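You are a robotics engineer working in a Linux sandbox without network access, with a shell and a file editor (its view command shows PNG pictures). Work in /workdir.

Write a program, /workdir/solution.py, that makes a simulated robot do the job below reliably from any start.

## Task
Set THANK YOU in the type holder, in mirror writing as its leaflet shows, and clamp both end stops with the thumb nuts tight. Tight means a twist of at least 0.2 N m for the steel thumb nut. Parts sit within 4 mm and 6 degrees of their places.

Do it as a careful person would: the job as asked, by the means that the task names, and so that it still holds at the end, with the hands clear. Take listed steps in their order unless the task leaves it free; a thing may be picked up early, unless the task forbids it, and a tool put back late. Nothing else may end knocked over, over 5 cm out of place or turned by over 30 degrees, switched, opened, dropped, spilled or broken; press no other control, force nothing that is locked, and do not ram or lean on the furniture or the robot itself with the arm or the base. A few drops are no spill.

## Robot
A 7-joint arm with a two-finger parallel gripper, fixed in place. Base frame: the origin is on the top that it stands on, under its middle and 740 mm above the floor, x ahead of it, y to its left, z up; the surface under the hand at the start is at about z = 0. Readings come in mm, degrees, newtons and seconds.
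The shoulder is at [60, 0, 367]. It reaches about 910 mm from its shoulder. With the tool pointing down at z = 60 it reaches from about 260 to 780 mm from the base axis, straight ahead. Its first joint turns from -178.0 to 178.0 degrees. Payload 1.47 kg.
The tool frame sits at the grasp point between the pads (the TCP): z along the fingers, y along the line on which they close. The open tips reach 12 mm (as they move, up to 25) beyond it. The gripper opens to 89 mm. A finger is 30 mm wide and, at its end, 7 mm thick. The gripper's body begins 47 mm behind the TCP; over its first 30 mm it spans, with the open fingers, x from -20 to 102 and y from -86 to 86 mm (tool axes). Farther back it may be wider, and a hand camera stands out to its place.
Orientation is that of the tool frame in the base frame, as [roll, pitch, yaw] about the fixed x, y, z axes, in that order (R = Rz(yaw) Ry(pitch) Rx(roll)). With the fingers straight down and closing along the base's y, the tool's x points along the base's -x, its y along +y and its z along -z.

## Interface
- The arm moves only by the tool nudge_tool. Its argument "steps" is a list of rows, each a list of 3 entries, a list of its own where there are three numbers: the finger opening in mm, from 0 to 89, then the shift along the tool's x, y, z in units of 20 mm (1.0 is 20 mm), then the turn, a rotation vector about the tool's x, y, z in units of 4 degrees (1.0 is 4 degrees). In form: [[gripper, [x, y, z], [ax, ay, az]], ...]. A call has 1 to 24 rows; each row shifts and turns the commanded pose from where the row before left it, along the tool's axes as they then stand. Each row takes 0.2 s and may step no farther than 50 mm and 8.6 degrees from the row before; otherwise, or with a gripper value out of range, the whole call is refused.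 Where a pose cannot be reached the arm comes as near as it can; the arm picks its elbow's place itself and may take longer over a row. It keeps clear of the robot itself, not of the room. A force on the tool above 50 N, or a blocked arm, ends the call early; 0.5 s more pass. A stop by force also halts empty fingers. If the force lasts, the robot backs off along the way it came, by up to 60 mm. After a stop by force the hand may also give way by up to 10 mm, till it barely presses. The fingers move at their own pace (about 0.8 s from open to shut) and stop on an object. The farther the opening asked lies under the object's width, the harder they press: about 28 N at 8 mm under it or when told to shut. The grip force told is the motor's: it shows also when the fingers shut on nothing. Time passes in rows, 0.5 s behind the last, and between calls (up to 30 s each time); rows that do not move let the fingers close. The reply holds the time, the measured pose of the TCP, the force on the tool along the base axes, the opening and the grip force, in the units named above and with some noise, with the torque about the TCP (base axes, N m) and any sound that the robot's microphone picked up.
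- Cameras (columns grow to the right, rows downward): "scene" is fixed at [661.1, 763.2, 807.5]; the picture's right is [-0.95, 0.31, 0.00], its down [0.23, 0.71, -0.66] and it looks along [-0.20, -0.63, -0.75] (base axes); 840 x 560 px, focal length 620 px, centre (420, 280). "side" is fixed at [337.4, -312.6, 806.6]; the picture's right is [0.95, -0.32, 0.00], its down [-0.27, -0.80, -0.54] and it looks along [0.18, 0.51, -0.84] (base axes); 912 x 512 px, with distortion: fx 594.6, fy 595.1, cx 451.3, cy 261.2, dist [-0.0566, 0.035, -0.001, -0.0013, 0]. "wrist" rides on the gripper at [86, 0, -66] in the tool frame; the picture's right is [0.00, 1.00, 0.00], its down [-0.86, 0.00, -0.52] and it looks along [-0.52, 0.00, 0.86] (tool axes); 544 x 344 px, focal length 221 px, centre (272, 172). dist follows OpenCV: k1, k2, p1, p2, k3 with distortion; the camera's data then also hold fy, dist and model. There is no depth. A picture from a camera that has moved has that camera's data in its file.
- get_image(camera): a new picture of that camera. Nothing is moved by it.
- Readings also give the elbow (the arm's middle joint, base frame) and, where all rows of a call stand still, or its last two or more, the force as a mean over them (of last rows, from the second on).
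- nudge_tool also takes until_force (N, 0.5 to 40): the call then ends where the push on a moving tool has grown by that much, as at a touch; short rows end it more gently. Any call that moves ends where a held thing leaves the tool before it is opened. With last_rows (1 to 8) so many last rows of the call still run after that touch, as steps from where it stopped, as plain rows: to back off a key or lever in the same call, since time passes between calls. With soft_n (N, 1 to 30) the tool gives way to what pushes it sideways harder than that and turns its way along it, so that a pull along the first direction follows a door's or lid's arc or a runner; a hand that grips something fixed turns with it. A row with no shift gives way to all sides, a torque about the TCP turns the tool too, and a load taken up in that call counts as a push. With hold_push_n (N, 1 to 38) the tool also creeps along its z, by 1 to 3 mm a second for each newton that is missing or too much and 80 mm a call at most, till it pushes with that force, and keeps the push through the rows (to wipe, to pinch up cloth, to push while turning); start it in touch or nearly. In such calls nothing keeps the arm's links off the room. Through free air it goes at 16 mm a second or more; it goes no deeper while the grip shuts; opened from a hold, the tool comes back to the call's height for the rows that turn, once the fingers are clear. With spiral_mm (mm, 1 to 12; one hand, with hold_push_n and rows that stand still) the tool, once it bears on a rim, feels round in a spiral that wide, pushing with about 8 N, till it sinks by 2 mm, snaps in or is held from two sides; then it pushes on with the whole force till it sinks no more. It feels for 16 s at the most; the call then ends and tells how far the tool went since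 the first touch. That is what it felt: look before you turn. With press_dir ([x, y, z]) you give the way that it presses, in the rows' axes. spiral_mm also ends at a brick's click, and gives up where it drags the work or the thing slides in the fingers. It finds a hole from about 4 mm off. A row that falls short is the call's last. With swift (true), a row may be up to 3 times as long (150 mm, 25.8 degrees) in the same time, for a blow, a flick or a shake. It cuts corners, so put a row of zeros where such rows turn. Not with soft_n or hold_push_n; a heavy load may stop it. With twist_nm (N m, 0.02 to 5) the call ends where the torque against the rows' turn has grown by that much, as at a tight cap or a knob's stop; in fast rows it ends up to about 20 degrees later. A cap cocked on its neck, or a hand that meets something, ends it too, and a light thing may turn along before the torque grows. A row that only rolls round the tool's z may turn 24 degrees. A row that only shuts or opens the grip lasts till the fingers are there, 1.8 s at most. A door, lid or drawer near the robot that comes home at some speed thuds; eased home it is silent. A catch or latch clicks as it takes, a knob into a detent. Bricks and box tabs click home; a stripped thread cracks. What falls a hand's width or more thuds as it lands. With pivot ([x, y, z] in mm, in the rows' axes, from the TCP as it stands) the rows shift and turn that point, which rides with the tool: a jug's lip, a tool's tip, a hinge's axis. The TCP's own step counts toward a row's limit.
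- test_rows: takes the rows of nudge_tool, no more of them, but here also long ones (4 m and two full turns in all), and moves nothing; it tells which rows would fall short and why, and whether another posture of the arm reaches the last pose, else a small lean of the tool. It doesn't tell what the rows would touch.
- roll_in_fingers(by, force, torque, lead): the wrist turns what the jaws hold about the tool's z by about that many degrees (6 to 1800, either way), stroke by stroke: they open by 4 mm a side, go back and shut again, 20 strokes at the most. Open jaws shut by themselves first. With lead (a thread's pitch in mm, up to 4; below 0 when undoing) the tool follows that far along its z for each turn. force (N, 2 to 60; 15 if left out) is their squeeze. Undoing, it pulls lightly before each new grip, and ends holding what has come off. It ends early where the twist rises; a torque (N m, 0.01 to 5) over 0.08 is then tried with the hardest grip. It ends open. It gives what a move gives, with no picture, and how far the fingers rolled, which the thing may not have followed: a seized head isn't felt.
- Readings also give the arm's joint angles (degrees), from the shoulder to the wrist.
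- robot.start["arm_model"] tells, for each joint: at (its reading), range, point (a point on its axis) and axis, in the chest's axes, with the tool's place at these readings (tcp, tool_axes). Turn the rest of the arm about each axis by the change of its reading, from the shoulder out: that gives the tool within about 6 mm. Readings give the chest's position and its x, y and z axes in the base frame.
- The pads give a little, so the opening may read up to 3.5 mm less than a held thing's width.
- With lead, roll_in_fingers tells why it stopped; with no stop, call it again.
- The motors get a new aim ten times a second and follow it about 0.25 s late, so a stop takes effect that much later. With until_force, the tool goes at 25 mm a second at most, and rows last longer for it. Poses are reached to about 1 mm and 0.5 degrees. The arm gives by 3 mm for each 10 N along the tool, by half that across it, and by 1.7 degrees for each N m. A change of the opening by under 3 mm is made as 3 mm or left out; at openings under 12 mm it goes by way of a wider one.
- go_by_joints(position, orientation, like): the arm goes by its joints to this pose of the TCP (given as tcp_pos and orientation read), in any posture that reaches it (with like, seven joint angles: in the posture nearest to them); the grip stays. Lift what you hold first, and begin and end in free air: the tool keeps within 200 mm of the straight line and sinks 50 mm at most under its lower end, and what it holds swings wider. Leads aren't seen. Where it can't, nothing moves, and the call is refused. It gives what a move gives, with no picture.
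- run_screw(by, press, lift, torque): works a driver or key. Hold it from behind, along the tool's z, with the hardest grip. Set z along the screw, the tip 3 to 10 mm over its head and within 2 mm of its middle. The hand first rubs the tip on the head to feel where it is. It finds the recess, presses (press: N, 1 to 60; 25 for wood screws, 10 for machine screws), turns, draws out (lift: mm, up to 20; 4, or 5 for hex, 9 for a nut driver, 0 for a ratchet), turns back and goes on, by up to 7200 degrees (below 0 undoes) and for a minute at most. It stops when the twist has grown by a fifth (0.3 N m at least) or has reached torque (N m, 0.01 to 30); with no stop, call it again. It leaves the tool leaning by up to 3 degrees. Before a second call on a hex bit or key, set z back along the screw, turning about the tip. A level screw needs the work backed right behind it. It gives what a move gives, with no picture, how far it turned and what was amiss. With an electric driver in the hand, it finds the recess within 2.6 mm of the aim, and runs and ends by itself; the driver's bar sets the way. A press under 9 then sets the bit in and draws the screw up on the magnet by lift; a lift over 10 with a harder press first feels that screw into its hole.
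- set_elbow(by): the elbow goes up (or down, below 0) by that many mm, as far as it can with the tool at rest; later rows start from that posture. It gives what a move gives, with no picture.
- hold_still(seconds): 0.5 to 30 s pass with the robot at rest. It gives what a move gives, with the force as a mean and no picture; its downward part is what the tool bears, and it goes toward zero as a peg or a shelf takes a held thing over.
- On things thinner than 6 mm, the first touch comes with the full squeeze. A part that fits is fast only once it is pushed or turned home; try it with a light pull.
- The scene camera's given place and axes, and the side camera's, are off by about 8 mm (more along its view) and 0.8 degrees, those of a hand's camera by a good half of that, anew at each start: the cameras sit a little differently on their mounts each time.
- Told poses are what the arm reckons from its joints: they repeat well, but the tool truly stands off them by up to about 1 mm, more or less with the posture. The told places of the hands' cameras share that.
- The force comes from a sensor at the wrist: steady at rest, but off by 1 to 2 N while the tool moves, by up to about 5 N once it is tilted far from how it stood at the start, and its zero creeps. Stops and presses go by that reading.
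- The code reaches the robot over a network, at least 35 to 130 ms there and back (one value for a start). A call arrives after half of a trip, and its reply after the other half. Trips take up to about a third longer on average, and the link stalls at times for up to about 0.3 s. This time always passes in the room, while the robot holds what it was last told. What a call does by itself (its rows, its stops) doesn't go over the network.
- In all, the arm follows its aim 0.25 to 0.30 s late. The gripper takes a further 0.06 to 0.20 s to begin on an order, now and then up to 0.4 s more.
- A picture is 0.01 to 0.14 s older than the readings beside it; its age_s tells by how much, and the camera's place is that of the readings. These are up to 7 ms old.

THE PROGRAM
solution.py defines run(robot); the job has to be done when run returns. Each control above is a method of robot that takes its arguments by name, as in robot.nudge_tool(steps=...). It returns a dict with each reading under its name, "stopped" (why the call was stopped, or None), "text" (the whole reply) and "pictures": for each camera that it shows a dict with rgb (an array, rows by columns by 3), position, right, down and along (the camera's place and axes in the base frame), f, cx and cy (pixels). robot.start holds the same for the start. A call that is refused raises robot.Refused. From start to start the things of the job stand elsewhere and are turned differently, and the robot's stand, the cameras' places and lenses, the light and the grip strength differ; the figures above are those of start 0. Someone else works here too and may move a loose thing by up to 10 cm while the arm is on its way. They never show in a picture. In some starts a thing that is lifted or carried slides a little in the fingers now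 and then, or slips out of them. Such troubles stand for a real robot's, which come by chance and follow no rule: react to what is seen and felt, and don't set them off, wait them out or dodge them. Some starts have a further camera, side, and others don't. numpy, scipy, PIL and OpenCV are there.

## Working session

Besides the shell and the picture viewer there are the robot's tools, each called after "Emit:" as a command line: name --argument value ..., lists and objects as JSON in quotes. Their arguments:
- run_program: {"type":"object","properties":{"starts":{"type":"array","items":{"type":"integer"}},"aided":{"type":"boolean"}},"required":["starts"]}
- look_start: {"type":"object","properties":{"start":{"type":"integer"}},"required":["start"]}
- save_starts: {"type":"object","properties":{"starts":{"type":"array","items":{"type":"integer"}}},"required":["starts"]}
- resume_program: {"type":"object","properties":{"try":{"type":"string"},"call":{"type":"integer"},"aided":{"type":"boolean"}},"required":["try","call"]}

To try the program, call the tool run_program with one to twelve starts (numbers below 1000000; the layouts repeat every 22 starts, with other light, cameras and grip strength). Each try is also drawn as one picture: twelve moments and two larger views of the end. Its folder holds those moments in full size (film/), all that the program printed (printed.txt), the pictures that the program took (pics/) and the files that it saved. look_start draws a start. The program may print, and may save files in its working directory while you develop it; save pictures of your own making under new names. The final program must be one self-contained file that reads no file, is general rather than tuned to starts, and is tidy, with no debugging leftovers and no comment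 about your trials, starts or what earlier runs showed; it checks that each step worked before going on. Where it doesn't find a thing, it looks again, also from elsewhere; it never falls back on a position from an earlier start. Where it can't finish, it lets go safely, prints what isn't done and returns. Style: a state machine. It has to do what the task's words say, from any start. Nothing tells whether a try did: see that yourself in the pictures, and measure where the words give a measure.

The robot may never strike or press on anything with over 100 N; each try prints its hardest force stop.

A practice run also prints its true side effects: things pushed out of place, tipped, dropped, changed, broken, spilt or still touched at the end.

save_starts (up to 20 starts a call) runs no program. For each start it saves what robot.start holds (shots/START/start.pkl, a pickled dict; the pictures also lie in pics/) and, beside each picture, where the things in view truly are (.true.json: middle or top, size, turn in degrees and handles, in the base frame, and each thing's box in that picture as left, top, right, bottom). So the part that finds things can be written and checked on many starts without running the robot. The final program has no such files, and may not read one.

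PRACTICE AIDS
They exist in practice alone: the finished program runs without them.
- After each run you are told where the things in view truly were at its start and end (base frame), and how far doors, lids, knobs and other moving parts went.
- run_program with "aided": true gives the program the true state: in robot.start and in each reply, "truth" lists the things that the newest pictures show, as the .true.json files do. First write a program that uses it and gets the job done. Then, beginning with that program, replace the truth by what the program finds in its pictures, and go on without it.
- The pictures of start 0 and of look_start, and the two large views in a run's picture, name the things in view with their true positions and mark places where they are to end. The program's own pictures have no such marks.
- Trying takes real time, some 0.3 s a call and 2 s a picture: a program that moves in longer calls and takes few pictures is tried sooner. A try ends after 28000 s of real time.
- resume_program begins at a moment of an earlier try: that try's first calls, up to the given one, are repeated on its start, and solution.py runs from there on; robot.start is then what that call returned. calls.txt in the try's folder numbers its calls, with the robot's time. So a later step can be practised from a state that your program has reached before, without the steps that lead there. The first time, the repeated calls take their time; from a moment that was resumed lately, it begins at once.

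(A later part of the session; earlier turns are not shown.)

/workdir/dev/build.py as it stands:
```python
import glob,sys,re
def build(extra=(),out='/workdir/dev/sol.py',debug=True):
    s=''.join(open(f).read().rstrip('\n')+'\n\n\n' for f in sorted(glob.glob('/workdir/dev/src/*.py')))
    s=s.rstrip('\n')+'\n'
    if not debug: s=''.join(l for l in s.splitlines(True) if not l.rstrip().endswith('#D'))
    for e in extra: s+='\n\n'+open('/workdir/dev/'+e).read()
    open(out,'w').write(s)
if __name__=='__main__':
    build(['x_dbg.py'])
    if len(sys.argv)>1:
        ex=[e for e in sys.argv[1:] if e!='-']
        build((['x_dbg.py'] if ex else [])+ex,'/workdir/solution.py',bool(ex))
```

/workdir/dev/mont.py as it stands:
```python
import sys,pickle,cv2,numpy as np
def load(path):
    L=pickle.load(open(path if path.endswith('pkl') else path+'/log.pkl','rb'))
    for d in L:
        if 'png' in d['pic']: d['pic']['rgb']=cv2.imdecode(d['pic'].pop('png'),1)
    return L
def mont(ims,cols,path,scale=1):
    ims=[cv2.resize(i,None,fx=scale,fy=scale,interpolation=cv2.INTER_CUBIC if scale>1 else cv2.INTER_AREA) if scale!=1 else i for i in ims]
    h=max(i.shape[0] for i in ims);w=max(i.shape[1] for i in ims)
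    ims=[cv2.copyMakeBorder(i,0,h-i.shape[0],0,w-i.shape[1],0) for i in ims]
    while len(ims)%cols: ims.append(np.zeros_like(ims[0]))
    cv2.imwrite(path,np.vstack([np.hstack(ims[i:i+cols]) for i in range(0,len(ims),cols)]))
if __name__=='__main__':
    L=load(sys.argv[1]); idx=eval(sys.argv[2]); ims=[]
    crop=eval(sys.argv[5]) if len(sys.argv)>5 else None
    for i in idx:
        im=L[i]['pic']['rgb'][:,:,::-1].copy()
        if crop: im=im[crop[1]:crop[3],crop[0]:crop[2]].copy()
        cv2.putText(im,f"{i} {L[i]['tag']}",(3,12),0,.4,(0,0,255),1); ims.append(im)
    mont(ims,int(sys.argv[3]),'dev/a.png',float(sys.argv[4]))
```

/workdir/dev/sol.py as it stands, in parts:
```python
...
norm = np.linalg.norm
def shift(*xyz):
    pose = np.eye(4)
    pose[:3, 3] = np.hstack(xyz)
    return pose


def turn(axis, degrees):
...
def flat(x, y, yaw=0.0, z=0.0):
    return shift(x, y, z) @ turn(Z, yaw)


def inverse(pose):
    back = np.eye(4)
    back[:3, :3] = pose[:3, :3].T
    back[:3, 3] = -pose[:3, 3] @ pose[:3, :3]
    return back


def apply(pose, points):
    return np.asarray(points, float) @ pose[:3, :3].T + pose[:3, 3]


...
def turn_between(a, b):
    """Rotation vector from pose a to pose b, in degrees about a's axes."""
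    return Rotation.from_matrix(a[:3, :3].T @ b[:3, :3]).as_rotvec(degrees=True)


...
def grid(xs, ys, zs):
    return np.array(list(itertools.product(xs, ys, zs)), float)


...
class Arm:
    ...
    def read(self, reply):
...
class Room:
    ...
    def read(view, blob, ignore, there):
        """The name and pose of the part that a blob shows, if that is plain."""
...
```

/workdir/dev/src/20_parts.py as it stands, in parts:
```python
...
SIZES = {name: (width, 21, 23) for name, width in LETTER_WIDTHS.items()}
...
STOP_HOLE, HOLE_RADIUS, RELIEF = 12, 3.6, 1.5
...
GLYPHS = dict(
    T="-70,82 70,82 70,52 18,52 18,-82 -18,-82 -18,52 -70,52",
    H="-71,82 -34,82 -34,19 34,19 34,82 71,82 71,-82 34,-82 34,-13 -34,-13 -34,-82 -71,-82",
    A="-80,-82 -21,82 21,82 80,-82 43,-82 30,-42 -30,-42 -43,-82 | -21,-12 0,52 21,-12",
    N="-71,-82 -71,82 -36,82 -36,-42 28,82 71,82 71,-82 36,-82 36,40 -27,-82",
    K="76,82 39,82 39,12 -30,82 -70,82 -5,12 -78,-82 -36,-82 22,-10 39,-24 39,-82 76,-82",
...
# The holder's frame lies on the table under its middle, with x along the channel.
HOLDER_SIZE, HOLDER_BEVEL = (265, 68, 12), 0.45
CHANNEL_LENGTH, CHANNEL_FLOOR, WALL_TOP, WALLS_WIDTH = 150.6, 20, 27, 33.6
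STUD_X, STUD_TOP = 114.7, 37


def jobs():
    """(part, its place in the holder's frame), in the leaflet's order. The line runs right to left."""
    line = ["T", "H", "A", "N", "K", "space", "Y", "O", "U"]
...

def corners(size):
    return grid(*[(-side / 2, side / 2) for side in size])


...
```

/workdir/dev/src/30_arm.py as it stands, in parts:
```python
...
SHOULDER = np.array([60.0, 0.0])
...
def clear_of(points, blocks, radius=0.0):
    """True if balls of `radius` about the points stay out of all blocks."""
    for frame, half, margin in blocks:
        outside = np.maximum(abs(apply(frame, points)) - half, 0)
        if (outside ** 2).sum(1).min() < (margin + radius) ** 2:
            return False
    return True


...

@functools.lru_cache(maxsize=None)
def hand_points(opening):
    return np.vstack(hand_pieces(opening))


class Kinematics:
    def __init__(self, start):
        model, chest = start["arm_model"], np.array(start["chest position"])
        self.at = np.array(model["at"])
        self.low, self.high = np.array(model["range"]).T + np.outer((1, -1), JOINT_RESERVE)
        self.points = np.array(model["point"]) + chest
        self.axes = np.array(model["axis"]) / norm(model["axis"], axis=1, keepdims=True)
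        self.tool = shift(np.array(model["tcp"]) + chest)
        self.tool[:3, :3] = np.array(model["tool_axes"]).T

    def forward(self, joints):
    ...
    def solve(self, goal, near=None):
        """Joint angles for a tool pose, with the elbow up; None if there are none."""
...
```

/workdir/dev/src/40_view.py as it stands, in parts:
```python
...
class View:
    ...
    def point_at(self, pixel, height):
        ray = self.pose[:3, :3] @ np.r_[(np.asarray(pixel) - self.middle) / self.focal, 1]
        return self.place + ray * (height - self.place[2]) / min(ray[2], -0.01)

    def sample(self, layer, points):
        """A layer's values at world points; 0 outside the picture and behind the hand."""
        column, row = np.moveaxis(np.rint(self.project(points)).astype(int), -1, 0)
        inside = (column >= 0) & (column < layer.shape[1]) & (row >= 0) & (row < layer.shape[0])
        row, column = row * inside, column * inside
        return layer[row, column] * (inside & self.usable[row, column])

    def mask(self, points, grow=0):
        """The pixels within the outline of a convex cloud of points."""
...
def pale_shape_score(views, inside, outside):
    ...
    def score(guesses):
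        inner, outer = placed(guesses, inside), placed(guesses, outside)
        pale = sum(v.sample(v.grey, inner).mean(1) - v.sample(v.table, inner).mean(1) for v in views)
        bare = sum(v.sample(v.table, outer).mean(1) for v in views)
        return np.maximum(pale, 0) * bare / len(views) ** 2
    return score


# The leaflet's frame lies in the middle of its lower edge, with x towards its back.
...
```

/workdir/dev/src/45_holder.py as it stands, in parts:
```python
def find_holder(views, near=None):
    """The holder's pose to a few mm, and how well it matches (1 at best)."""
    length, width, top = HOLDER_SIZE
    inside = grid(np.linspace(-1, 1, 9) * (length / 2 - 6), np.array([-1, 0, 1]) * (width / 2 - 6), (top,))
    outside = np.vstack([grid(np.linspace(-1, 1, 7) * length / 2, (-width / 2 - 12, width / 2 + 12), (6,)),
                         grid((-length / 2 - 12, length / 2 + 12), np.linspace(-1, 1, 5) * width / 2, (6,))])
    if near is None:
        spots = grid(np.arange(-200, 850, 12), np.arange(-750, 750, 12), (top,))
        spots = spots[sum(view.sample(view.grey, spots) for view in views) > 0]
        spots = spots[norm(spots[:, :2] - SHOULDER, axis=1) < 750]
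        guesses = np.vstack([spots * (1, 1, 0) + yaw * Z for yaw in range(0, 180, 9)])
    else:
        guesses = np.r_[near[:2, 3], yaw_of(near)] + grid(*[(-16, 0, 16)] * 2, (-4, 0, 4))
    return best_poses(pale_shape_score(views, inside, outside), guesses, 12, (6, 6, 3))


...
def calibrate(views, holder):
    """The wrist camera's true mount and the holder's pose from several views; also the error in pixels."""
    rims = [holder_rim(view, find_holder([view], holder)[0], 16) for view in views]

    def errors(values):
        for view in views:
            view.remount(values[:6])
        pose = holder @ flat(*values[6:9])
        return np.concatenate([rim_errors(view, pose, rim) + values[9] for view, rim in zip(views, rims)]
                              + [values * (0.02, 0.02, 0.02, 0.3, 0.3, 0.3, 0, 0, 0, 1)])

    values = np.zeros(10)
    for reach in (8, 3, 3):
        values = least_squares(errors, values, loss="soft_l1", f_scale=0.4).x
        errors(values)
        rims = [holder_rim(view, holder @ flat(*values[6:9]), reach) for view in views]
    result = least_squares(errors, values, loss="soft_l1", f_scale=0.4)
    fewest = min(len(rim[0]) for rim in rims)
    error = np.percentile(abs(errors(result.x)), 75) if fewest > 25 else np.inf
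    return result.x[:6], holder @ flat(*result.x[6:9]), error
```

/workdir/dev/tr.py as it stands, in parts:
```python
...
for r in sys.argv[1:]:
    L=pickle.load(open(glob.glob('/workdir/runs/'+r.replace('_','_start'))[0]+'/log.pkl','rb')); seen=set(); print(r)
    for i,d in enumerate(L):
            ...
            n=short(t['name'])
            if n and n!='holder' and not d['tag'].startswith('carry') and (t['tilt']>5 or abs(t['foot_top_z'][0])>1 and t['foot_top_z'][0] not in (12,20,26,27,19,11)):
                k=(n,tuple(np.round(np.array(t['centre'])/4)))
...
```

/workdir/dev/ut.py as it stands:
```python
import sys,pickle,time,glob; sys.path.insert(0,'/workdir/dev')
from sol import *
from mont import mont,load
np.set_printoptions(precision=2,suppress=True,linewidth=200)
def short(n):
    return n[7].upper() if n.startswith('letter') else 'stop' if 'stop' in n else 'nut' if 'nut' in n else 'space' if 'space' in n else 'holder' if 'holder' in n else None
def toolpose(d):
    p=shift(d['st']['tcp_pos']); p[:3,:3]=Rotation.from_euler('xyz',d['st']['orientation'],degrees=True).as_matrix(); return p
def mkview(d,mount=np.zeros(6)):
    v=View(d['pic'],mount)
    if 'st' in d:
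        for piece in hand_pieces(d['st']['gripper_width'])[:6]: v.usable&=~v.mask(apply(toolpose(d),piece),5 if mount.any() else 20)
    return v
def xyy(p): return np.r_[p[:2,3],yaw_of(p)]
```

```bash
cd /workdir; python3 - <<'E'
def sub(p,a,b,cnt=1):
    s=open(p).read(); assert a in s,(p,a[:60]); open(p,'w').write(s.replace(a,b) if cnt==0 else s.replace(a,b,cnt))
p='dev/src/20_parts.py'
sub(p,'''HOLDER_SIZE, HOLDER_BEVEL = (265, 68, 12), 0.45
CHANNEL_LENGTH, CHANNEL_FLOOR, WALL_TOP, WALLS_WIDTH = 150.6, 20, 27, 33.6
STUD_X, STUD_TOP = 114.7, 37
''','''HOLDER_SIZE, HOLDER_BEVEL = (265, 68, 12), 0.45
CHANNEL_FLOOR, STUD_X = 20, 114.7
SIZES.update(base=HOLDER_SIZE, floor=(150.6, 22, 8), wall=(150.6, 5.8, 15), rail=(265, 4, 4), stud=(6, 6, 25))
HOLDER_PIECES = [("base", shift(0, 0, 6)), ("floor", shift(0, 0, 16))] + [
    (name, turn(Z, end) @ shift(middle)) for end in (0, 180)
    for name, middle in (("wall", (0, 13.9, 19.5)), ("rail", (0, 13, 14)), ("stud", (STUD_X, 0, 24.5)))]
''')
sub(p,'''def corners(size):
    return grid(*[(-side / 2, side / 2) for side in size])
''','''@functools.lru_cache(maxsize=None)
def body(name, count=2):
    """Points throughout a part, so many along each side."""
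    points = grid(*[np.linspace(-side / 2, side / 2, count) for side in SIZES[name]])
    if name == "nut":
        rim = [apply(turn(Z, angle), points[:count] * (1, 0, 1)) for angle in range(0, 360, 30)]
        points = np.vstack([points * (0.6, 0.6, 1), *rim])
    return points


def turns_to_right(name, pose):
    """How many quarter turns it takes to stand a part upright."""
    up = pose[2, 2] if name in GLYPHS else abs(pose[2, 2])
    return round(np.degrees(np.arccos(np.clip(up, -1, 1))) / 90)
''')
p='dev/src/30_arm.py'
sub(p,'''    for frame, half, margin in blocks:
        outside = np.maximum(abs(apply(frame, points)) - half, 0)
        if (outside ** 2).sum(1).min() < (margin + radius) ** 2:
            return False
    return True
''','''    frames, halves, margins = (np.array(column) for column in zip(*blocks))
    middle = points.mean(0)
    away = norm(np.maximum(abs(frames[:, :3, :3] @ middle + frames[:, :3, 3]) - halves, 0), axis=1)
    near = np.nonzero(away < norm(points - middle, axis=1).max() + margins + radius)[0]
    for i in near[np.argsort(away[near])]:
        outside = np.maximum(abs(apply(frames[i], points)) - halves[i], 0)
        if (outside ** 2).sum(1).min() < (margins[i] + radius) ** 2:
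            return False
    return True
''')
p='dev/src/40_view.py'
sub(p,'''        pale = sum(v.sample(v.grey, inner).mean(1) - v.sample(v.table, inner).mean(1) for v in views)
        bare = sum(v.sample(v.table, outer).mean(1) for v in views)
        return np.maximum(pale, 0) * bare / len(views) ** 2
    return score
''','''        pale = sum(v.sample(v.grey, inner).mean(1) - v.sample(v.table, inner).mean(1) for v in views)
        bare = sum(v.sample(v.table, outer).mean(1) for v in views)
        seen = sum(v.sample(v.usable, outer).mean(1) for v in views)
        return np.maximum(pale, 0) * bare / np.maximum(seen, 1) ** 2
    return score
''')
p='dev/src/45_holder.py'
sub(p,'def find_holder(views, near=None):','def find_holder(views, leaflet=None, near=None):')
sub(p,'''        spots = spots[norm(spots[:, :2] - SHOULDER, axis=1) < 750]
''','''        back, aside, _ = apply(inverse(leaflet), spots).T
        spots = spots[(norm(spots[:, :2] - SHOULDER, axis=1) < 750) & (back < np.where(abs(aside) < 280, -10, 170))]
''')
sub(p,'find_holder([view], holder)','find_holder([view], near=holder)')
E
cat > dev/src/50_shapes.py <<'E'
# ---------------------------------------------------------------- measuring parts

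@functools.lru_cache(maxsize=None)
def glyph_image(name, blur):
    """The letter's face at 10 pixels a mm, with its middle at (150, 150)."""
    image = np.zeros((301, 301), np.float32)
    outlines = [[pair.split(",") for pair in outline.split()] for outline in GLYPHS[name].split("|")]
    cv2.fillPoly(image, [np.array(outline).astype(np.int32) + 150 for outline in outlines], 1)
    return cv2.GaussianBlur(image, (0, 0), blur)


def soft(depth):
    """How much of a pixel is covered that lies this many pixels inside an edge."""
    return 0.5 + 0.5 * np.tanh(depth / 0.9)


def grown(mask, pixels):
    return cv2.dilate(mask.astype(np.uint8), np.ones((2 * pixels + 1,) * 2)) > 0


def spun(pose, degrees):
    """The pose turned about the vertical through it."""
    return shift(pose[:3, 3]) @ turn(Z, degrees) @ shift(-pose[:3, 3]) @ pose


class Patch:
    """Some pixels of a picture, to which a part is fitted: it is drawn in free colours among the known solids."""

    CHANNELS = np.array([[0.12, 1.0, 0.3], [0.12, -0.82, 0.3], [0.12, 0.0, -0.6]], np.float32)

    def __init__(self, view, mask, solids=()):
        self.view = view
        rows, columns = (index[::len(index) // 2500 + 1] for index in np.nonzero(mask & view.usable))
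        self.pixels = np.c_[columns, rows].astype(float)
        colours = view.rgb @ self.CHANNELS
        self.colours = colours[rows, columns]
        rays = np.c_[(self.pixels - view.middle) / view.focal, np.ones(len(rows))] @ view.pose[:3, :3].T
        self.rays = rays / norm(rays, axis=1, keepdims=True)
        self.ramps = ((self.pixels - self.pixels.mean(0)) / 20).T
        self.floor = view.place - self.rays * view.place[2] / np.minimum(self.rays[:, 2:], -0.01)

        # What lies round the patch, shadows and all, is carried on into it.
        around = np.dstack([colours, np.ones(mask.shape, np.float32)]) * (~mask & view.usable)[..., None]
        around = (cv2.GaussianBlur(around, (19, 19), 3) + 1e-3 * cv2.blur(around, (61, 61)))[rows, columns]
        backdrop = [np.ones(len(rows)), *(around[:, :3] / (around[:, 3:] + 1e-12) / 20).T, *self.ramps]
        drawn = [entry for entry in (self.draw(*solid) for solid in solids) if entry[0].sum() > 10]
        self.depth = np.full(len(rows), np.inf)
        for cover, layers, depth in drawn:
            shows = np.prod([1 - other * (nearer < depth) for other, _, nearer in drawn], axis=0)
            backdrop += [layer * shows for layer in layers if layer @ shows > 5]
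            self.depth = np.where(cover > 0.5, np.minimum(self.depth, depth), self.depth)
        self.backdrop = np.array(backdrop)
        self.contrast = norm(self.unexplained(self.backdrop))

    def unexplained(self, design):
        colours = np.linalg.solve(design @ design.T + 0.01 * np.eye(len(design)), design @ self.colours)
        return (self.colours - design.T @ colours).ravel()

    def draw(self, name, pose):
        """The pixels' cover by a solid, by each of its faces (largest first) and marks, and its distance."""
        half = np.array(SIZES[name]) / 2
        eye, rays = apply(inverse(pose), self.view.place), self.rays @ pose[:3, :3] + 1e-9
        scale = self.view.focal / norm(eye)
        depth = ((-np.sign(rays) * half - eye) / rays).max(1)
        near, far = (eye[:2] + rays[:, :2] * (side * half[2] - eye[2]) / rays[:, 2:]
                     for side in np.sign(eye[2]) * np.array([1, -1]))
        if name == "nut":
            part = np.clip((near * (near - far)).sum(1) / (((far - near) ** 2).sum(1) + 1e-9), 0, 1)
            whole = soft((half[0] - norm(near + (far - near) * part[:, None], axis=1)) * scale)
            faces = [soft((half[0] - 0.4 - norm(near, axis=1)) * scale) * (abs(eye[2]) > half[2])]
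            faces.append(whole - faces[0])
        else:
            drop = RELIEF * Z / 2 * (name in GLYPHS)
            faces = [np.zeros(len(rays))] if (abs(eye) <= half).all() else []
            for axis in np.nonzero(abs(eye) > half)[0]:
                sights = FACE_CORNERS[axis, eye[axis] > 0] * (half - drop) - drop - eye
                inward = np.cross(sights[[1, 2, 3, 0]], sights)
                faces.append(soft(rays @ (inward.T * self.view.focal / norm(inward, axis=1))).prod(1))
        layers = sorted(faces, key=lambda cover: -cover.sum())
        if name in ("nut", "stop") and abs(eye[2]) > half[2]:
            hole = (STOP_HOLE * (name == "stop"), 0)
            layers.append(soft((HOLE_RADIUS - norm(near - hole, axis=1)) * scale))
        if name in GLYPHS and eye[2] > half[2]:
            places = np.clip(near[None] * 10 + 150, 0, 300).astype(np.float32)
            layers.append(cv2.remap(glyph_image(name, round(7 / scale) + 1), places, None, cv2.INTER_LINEAR)[0])
        return sum(faces), layers, depth

    def errors(self, name, pose):
        cover, layers, depth = self.draw(name, pose)
        shows = soft(self.depth + 3 - depth)
        behind = 1 - cover * shows
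        outside = np.maximum(abs(apply(inverse(pose), self.floor)) - np.array(SIZES[name]) / 2, 0)
        away = norm(self.floor - pose[:3, 3], axis=1) - 14 if name == "nut" else norm(outside, axis=1)
        shadow = np.exp(-np.maximum(away, 0) / 4)
        return self.unexplained(np.vstack([self.backdrop * behind, shadow * behind, np.array(layers) * shows,
                                           self.ramps * layers[0] * shows]))


FACE_CORNERS = {(axis, side > 0): np.roll([(side, a, b * side) for a, b in ((1, 1), (-1, 1), (-1, -1), (1, -1))], axis, 1)
                for axis in range(3) for side in (1, -1)}


def misfit(patches, name, pose):
    """What share of the patches' contrast a part leaves unexplained."""
    return norm([norm(patch.errors(name, pose)) for patch in patches]) / norm([patch.contrast for patch in patches])


def fit(patches, name, posed, freedoms, rounds=6):
    """The misfit and the pose of the best among posed(values), from values of zero on."""
    def errors_at(values):
        pose = posed(values)
        return np.concatenate([patch.errors(name, pose) for patch in patches])

    values = np.zeros(freedoms)
    errors = errors_at(values)
    for _ in range(rounds):
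        slopes = np.array([errors_at(values + 0.1 * unit) - errors for unit in np.eye(freedoms)]) / 0.1
        step = -np.linalg.solve(slopes @ slopes.T + 60 * np.eye(freedoms), slopes @ errors)
        errors, values = min(((errors_at(tried), tried) for tried in (values + step, values + 2.5 * step)),
                             key=lambda entry: norm(entry[0]))
        if norm(step) < 0.03:
            break
    return norm(errors) / norm([patch.contrast for patch in patches]), posed(values)


def settle(patches, name, pose):
    """Fits a part that may be shifted and turned on its support."""
    return fit(patches, name, lambda v: shift(v[0], v[1], 0) @ spun(pose, 2 * v[2] * (name != "nut")), 3)


def recognise(patch):
    """The (misfit, pose, name) of each reading of a patch as an upright part, best first."""
    view, middle = patch.view, patch.pixels.mean(0)
    readings = []
    for name, yaws in (("nut", (0,)), ("stop", range(0, 180, 12)), ("space", range(0, 180, 15))):
        height = SIZES[name][2]
        guesses = [flat(*view.point_at(middle, height * share)[:2], yaw, height / 2)
                   for share in (0.5, 0.75, 1) for yaw in yaws]
        readings.append((*settle([patch], name, min(guesses, key=lambda pose: misfit([patch], name, pose))), name))
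        if name == "stop":
            readings.append((*settle([patch], name, spun(readings[-1][1], 180)), name))
    start = shift(view.point_at(middle, SIZES["O"][2] / 2))
    guesses = [(name, spun(start, yaw)) for name in GLYPHS for yaw in range(0, 360, 15)]
    for name, pose in sorted(guesses, key=lambda guess: misfit([patch], *guess))[:8]:
        readings.append((*settle([patch], name, pose), name))
    return sorted(readings, key=lambda entry: entry[0])


def blobs(view, pixels):
    """(mask, place on the table) of each lump among these pixels that is about as large as a part."""
    solid = (pixels & view.usable).astype(np.uint8)
    for operation in (cv2.MORPH_CLOSE, cv2.MORPH_OPEN):
        solid = cv2.morphologyEx(solid, operation, np.ones((3, 3)))
    count, labels, stats, middles = cv2.connectedComponentsWithStats(solid)
    for label in range(1, count):
        spot = view.point_at(middles[label], 10)
        depth = (spot - view.place) @ view.pose[:3, 2]
        area = stats[label, cv2.CC_STAT_AREA] * (depth / view.focal) ** 2 * depth / norm(spot - view.place)
        if 100 < area < 3500 and stats[label, cv2.CC_STAT_AREA] > 25:
            yield labels == label, spot
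E
python3 dev/build.py; cat > dev/t12.py <<'E'
# misfit statistics of the new Patch on logged pick / carry / check pictures
from ut import *
def truth_solids(d,skip):
    out=[]
    for t in d['truth']:
        n=short(t['name'])
        if n and n!='holder' and t is not skip and t['tilt']<3: out.append((n,flat(*t['centre'][:2],t['yaw'],t['foot_top_z'][0]+SIZES[n][2]/2)))
    return out+[(n,d['holder']@p) for n,p in HOLDER_PIECES]
import collections
R=collections.defaultdict(list)
for r in sys.argv[1:]:
    L=load(glob.glob('/workdir/runs/'+r.replace('_','_start'))[0])
    for i,d in enumerate(L):
        st,_,name=d['tag'].partition(' ')
        if st not in('pick','carry','check'): continue
        v=mkview(d,d['mount']); tp=toolpose(d); ts=[t for t in d['truth'] if short(t['name'])==name]
        if not ts: continue
        t=min(ts,key=lambda t:norm(np.array(t['centre'])-apply(tp,(0,0,45)))); kind=name if len(name)>1 else 'L'
        if d['st']['gripper_width']<27 and d['grasp'] is not None and st!='check':
            ex=tp@inverse(d['grasp']); pa=Patch(v,v.mask(apply(ex,body(name)),4),truth_solids(d,t))
            c=shift(inverse(d['grasp'])[:3,3])
            f=lambda x: tp@shift(x[0],x[1],0)@c@turn(Y,2*x[2])@inverse(c)@inverse(d['grasp'])
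            m,p=fit([pa],name,f,3); e=(inverse(tp)@p)[:3,3]-c[:3,3]; pit=(turn_between(ex,p)@d['grasp'][:3,:3])[1]
            if st=='pick': ref=(e,pit); R['grip',kind].append((m,e[0],e[1],pit))
            else:
                R['hover',kind].append((m,e[0]-ref[0][0],e[1]-ref[0][1],pit-ref[1]))
                if abs(e[0]-ref[0][0])>1 or abs(pit-ref[1])>3: print(r,i,name,R['hover',kind][-1])
        else:
            p0=flat(*t['centre'][:2],t['yaw'],t['foot_top_z'][0]+SIZES[name][2]/2)
            pa=Patch(v,v.mask(apply(p0,body(name)),5),truth_solids(d,t)); m,p=settle([pa],name,p0)
            R[st,kind].append((m,*xyy(inverse(p0)@p)))
for k in sorted(R):
    a=np.array(R[k]); print(k,len(a),'misfit med %.2f max %.2f'%(np.median(a[:,0]),a[:,0].max()),'rms',np.sqrt((a[:,1:]**2).mean(0)),'max',abs(a[:,1:]).max(0))
E
time python3 dev/t12.py 014_0 015_24 015_26 015_28 015_29 015_30 015_31
```

```text
015_28 24 T (np.float64(0.2811412013357918), np.float64(1.0275742329989956), np.float64(0.21107807403776138), np.float64(0.9837808528235948))
015_29 66 stop (np.float64(0.4201958621507958), np.float64(1.3716350797070618), np.float64(0.2080367262928463), np.float64(4.593306605892416))
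015_30 37 A (np.float64(0.8540708725022952), np.float64(1.3023767719044343), np.float64(0.19904942404843948), np.float64(8.426239487483915))
('check', 'L') 41 misfit med 0.40 max 0.61 rms [0.78 0.58 0.46] max [1.85 1.17 1.38]
('check', 'nut') 4 misfit med 0.54 max 0.66 rms [0.51 0.46 0.  ] max [0.85 0.85 0.  ]
('check', 'space') 4 misfit med 0.64 max 0.72 rms [0.47 0.48 0.45] max [0.87 0.94 0.81]
('check', 'stop') 8 misfit med 0.53 max 0.69 rms [0.67 0.68 0.45] max [0.96 0.96 0.69]
('grip', 'L') 52 misfit med 0.28 max 0.37 rms [0.67 0.44 0.94] max [1.59 1.15 3.43]
('grip', 'nut') 7 misfit med 0.32 max 0.53 rms [0.58 0.48 1.85] max [0.9  0.85 2.5 ]
('grip', 'space') 4 misfit med 0.27 max 0.31 rms [0.83 0.51 2.08] max [1.19 0.83 3.21]
('grip', 'stop') 9 misfit med 0.28 max 0.39 rms [0.32 0.51 0.86] max [0.55 0.83 1.54]
('hover', 'L') 42 misfit med 0.32 max 0.85 rms [0.51 0.27 1.59] max [1.3  0.75 8.43]
('hover', 'nut') 5 misfit med 0.71 max 0.76 rms [0.47 0.22 1.72] max [0.86 0.38 2.48]
('hover', 'space') 4 misfit med 0.34 max 0.37 rms [0.39 0.38 1.01] max [0.74 0.71 1.41]
('hover', 'stop') 9 misfit med 0.35 max 0.47 rms [0.6  0.41 1.62] max [1.37 0.78 4.59]
('pick', 'L') 67 misfit med 0.23 max 0.32 rms [0.69 0.89 0.4 ] max [1.88 2.69 1.1 ]
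('pick', 'nut') 8 misfit med 0.27 max 0.47 rms [0.46 1.16 0.  ] max [0.9  2.32 0.  ]
('pick', 'space') 7 misfit med 0.17 max 0.56 rms [0.64 0.57 1.47] max [1.17 0.98 3.82]
('pick', 'stop') 9 misfit med 0.24 max 0.33 rms [0.51 0.66 0.46] max [0.78 1.33 1.13]
real	0m12.171s
user	0m11.720s
sys	0m0.547s
```

```bash
cd /workdir; cat > dev/t13.py <<'E'
from ut import *
def edges(view):
    g=cv2.GaussianBlur(np.sqrt(view.rgb),(0,0),0.8)
    return np.sqrt(norm(cv2.Sobel(g,cv2.CV_32F,0,1),axis=2))
for r in sys.argv[1:]:
    L=load(glob.glob('/workdir/runs/'+r.replace('_','_start'))[0]); out=[]
    for i,d in enumerate(L):
        st,_,name=d['tag'].partition(' ')
        if st!='carry': continue
        a=L[i-1]; va=mkview(a,a['mount']); vb=mkview(d,d['mount'])
        rows,cols=np.nonzero(va.mask(apply(toolpose(a)@inverse(d['grasp']),body(name)),1)&va.usable)
        ea,eb=edges(va)[rows,cols],edges(vb)
        sc=np.array([np.corrcoef(ea,eb[rows+s,cols])[0,1] for s in range(-15,16)])
        out.append(f"{name}:{sc.argmax()-15}/{sc.max():.2f}")
    print(r,' '.join(out))
E
python3 dev/t13.py 014_0 015_24 015_26 015_28 015_29 015_30 015_31
```

```text
014_0 T:0/0.94 H:0/0.96 A:0/0.96 N:0/0.97 K:0/0.96 space:0/0.83 Y:0/0.85 O:0/0.91 U:0/0.97 stop:0/0.75 stop:0/0.88 nut:0/0.82 nut:0/0.78
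015_24 T:0/0.91
015_26 T:0/0.90 H:0/0.94 A:0/0.96 N:-2/0.90 K:0/0.88 space:0/0.77 Y:0/0.83 O:0/0.94 U:0/0.96 stop:0/0.86 stop:0/0.80 nut:0/0.81
015_28 T:0/0.96 H:0/0.94 A:0/0.96 N:0/0.95 K:0/0.94
015_29 T:0/0.96 H:0/0.94 A:0/0.89 N:0/0.90 K:0/0.96 space:0/0.85 Y:0/0.95 O:0/0.89 U:0/0.95 stop:-1/0.81 stop:0/0.90 stop:0/0.89 nut:0/0.81
015_30 T:0/0.92 H:0/0.93 A:-6/0.76 A:0/0.91
015_31 T:0/0.95 H:0/0.91 A:0/0.95 N:0/0.95 K:0/0.94 space:0/0.86 Y:0/0.94 O:0/0.89 U:0/0.95 stop:0/0.85 stop:0/0.82 nut:0/0.69
```

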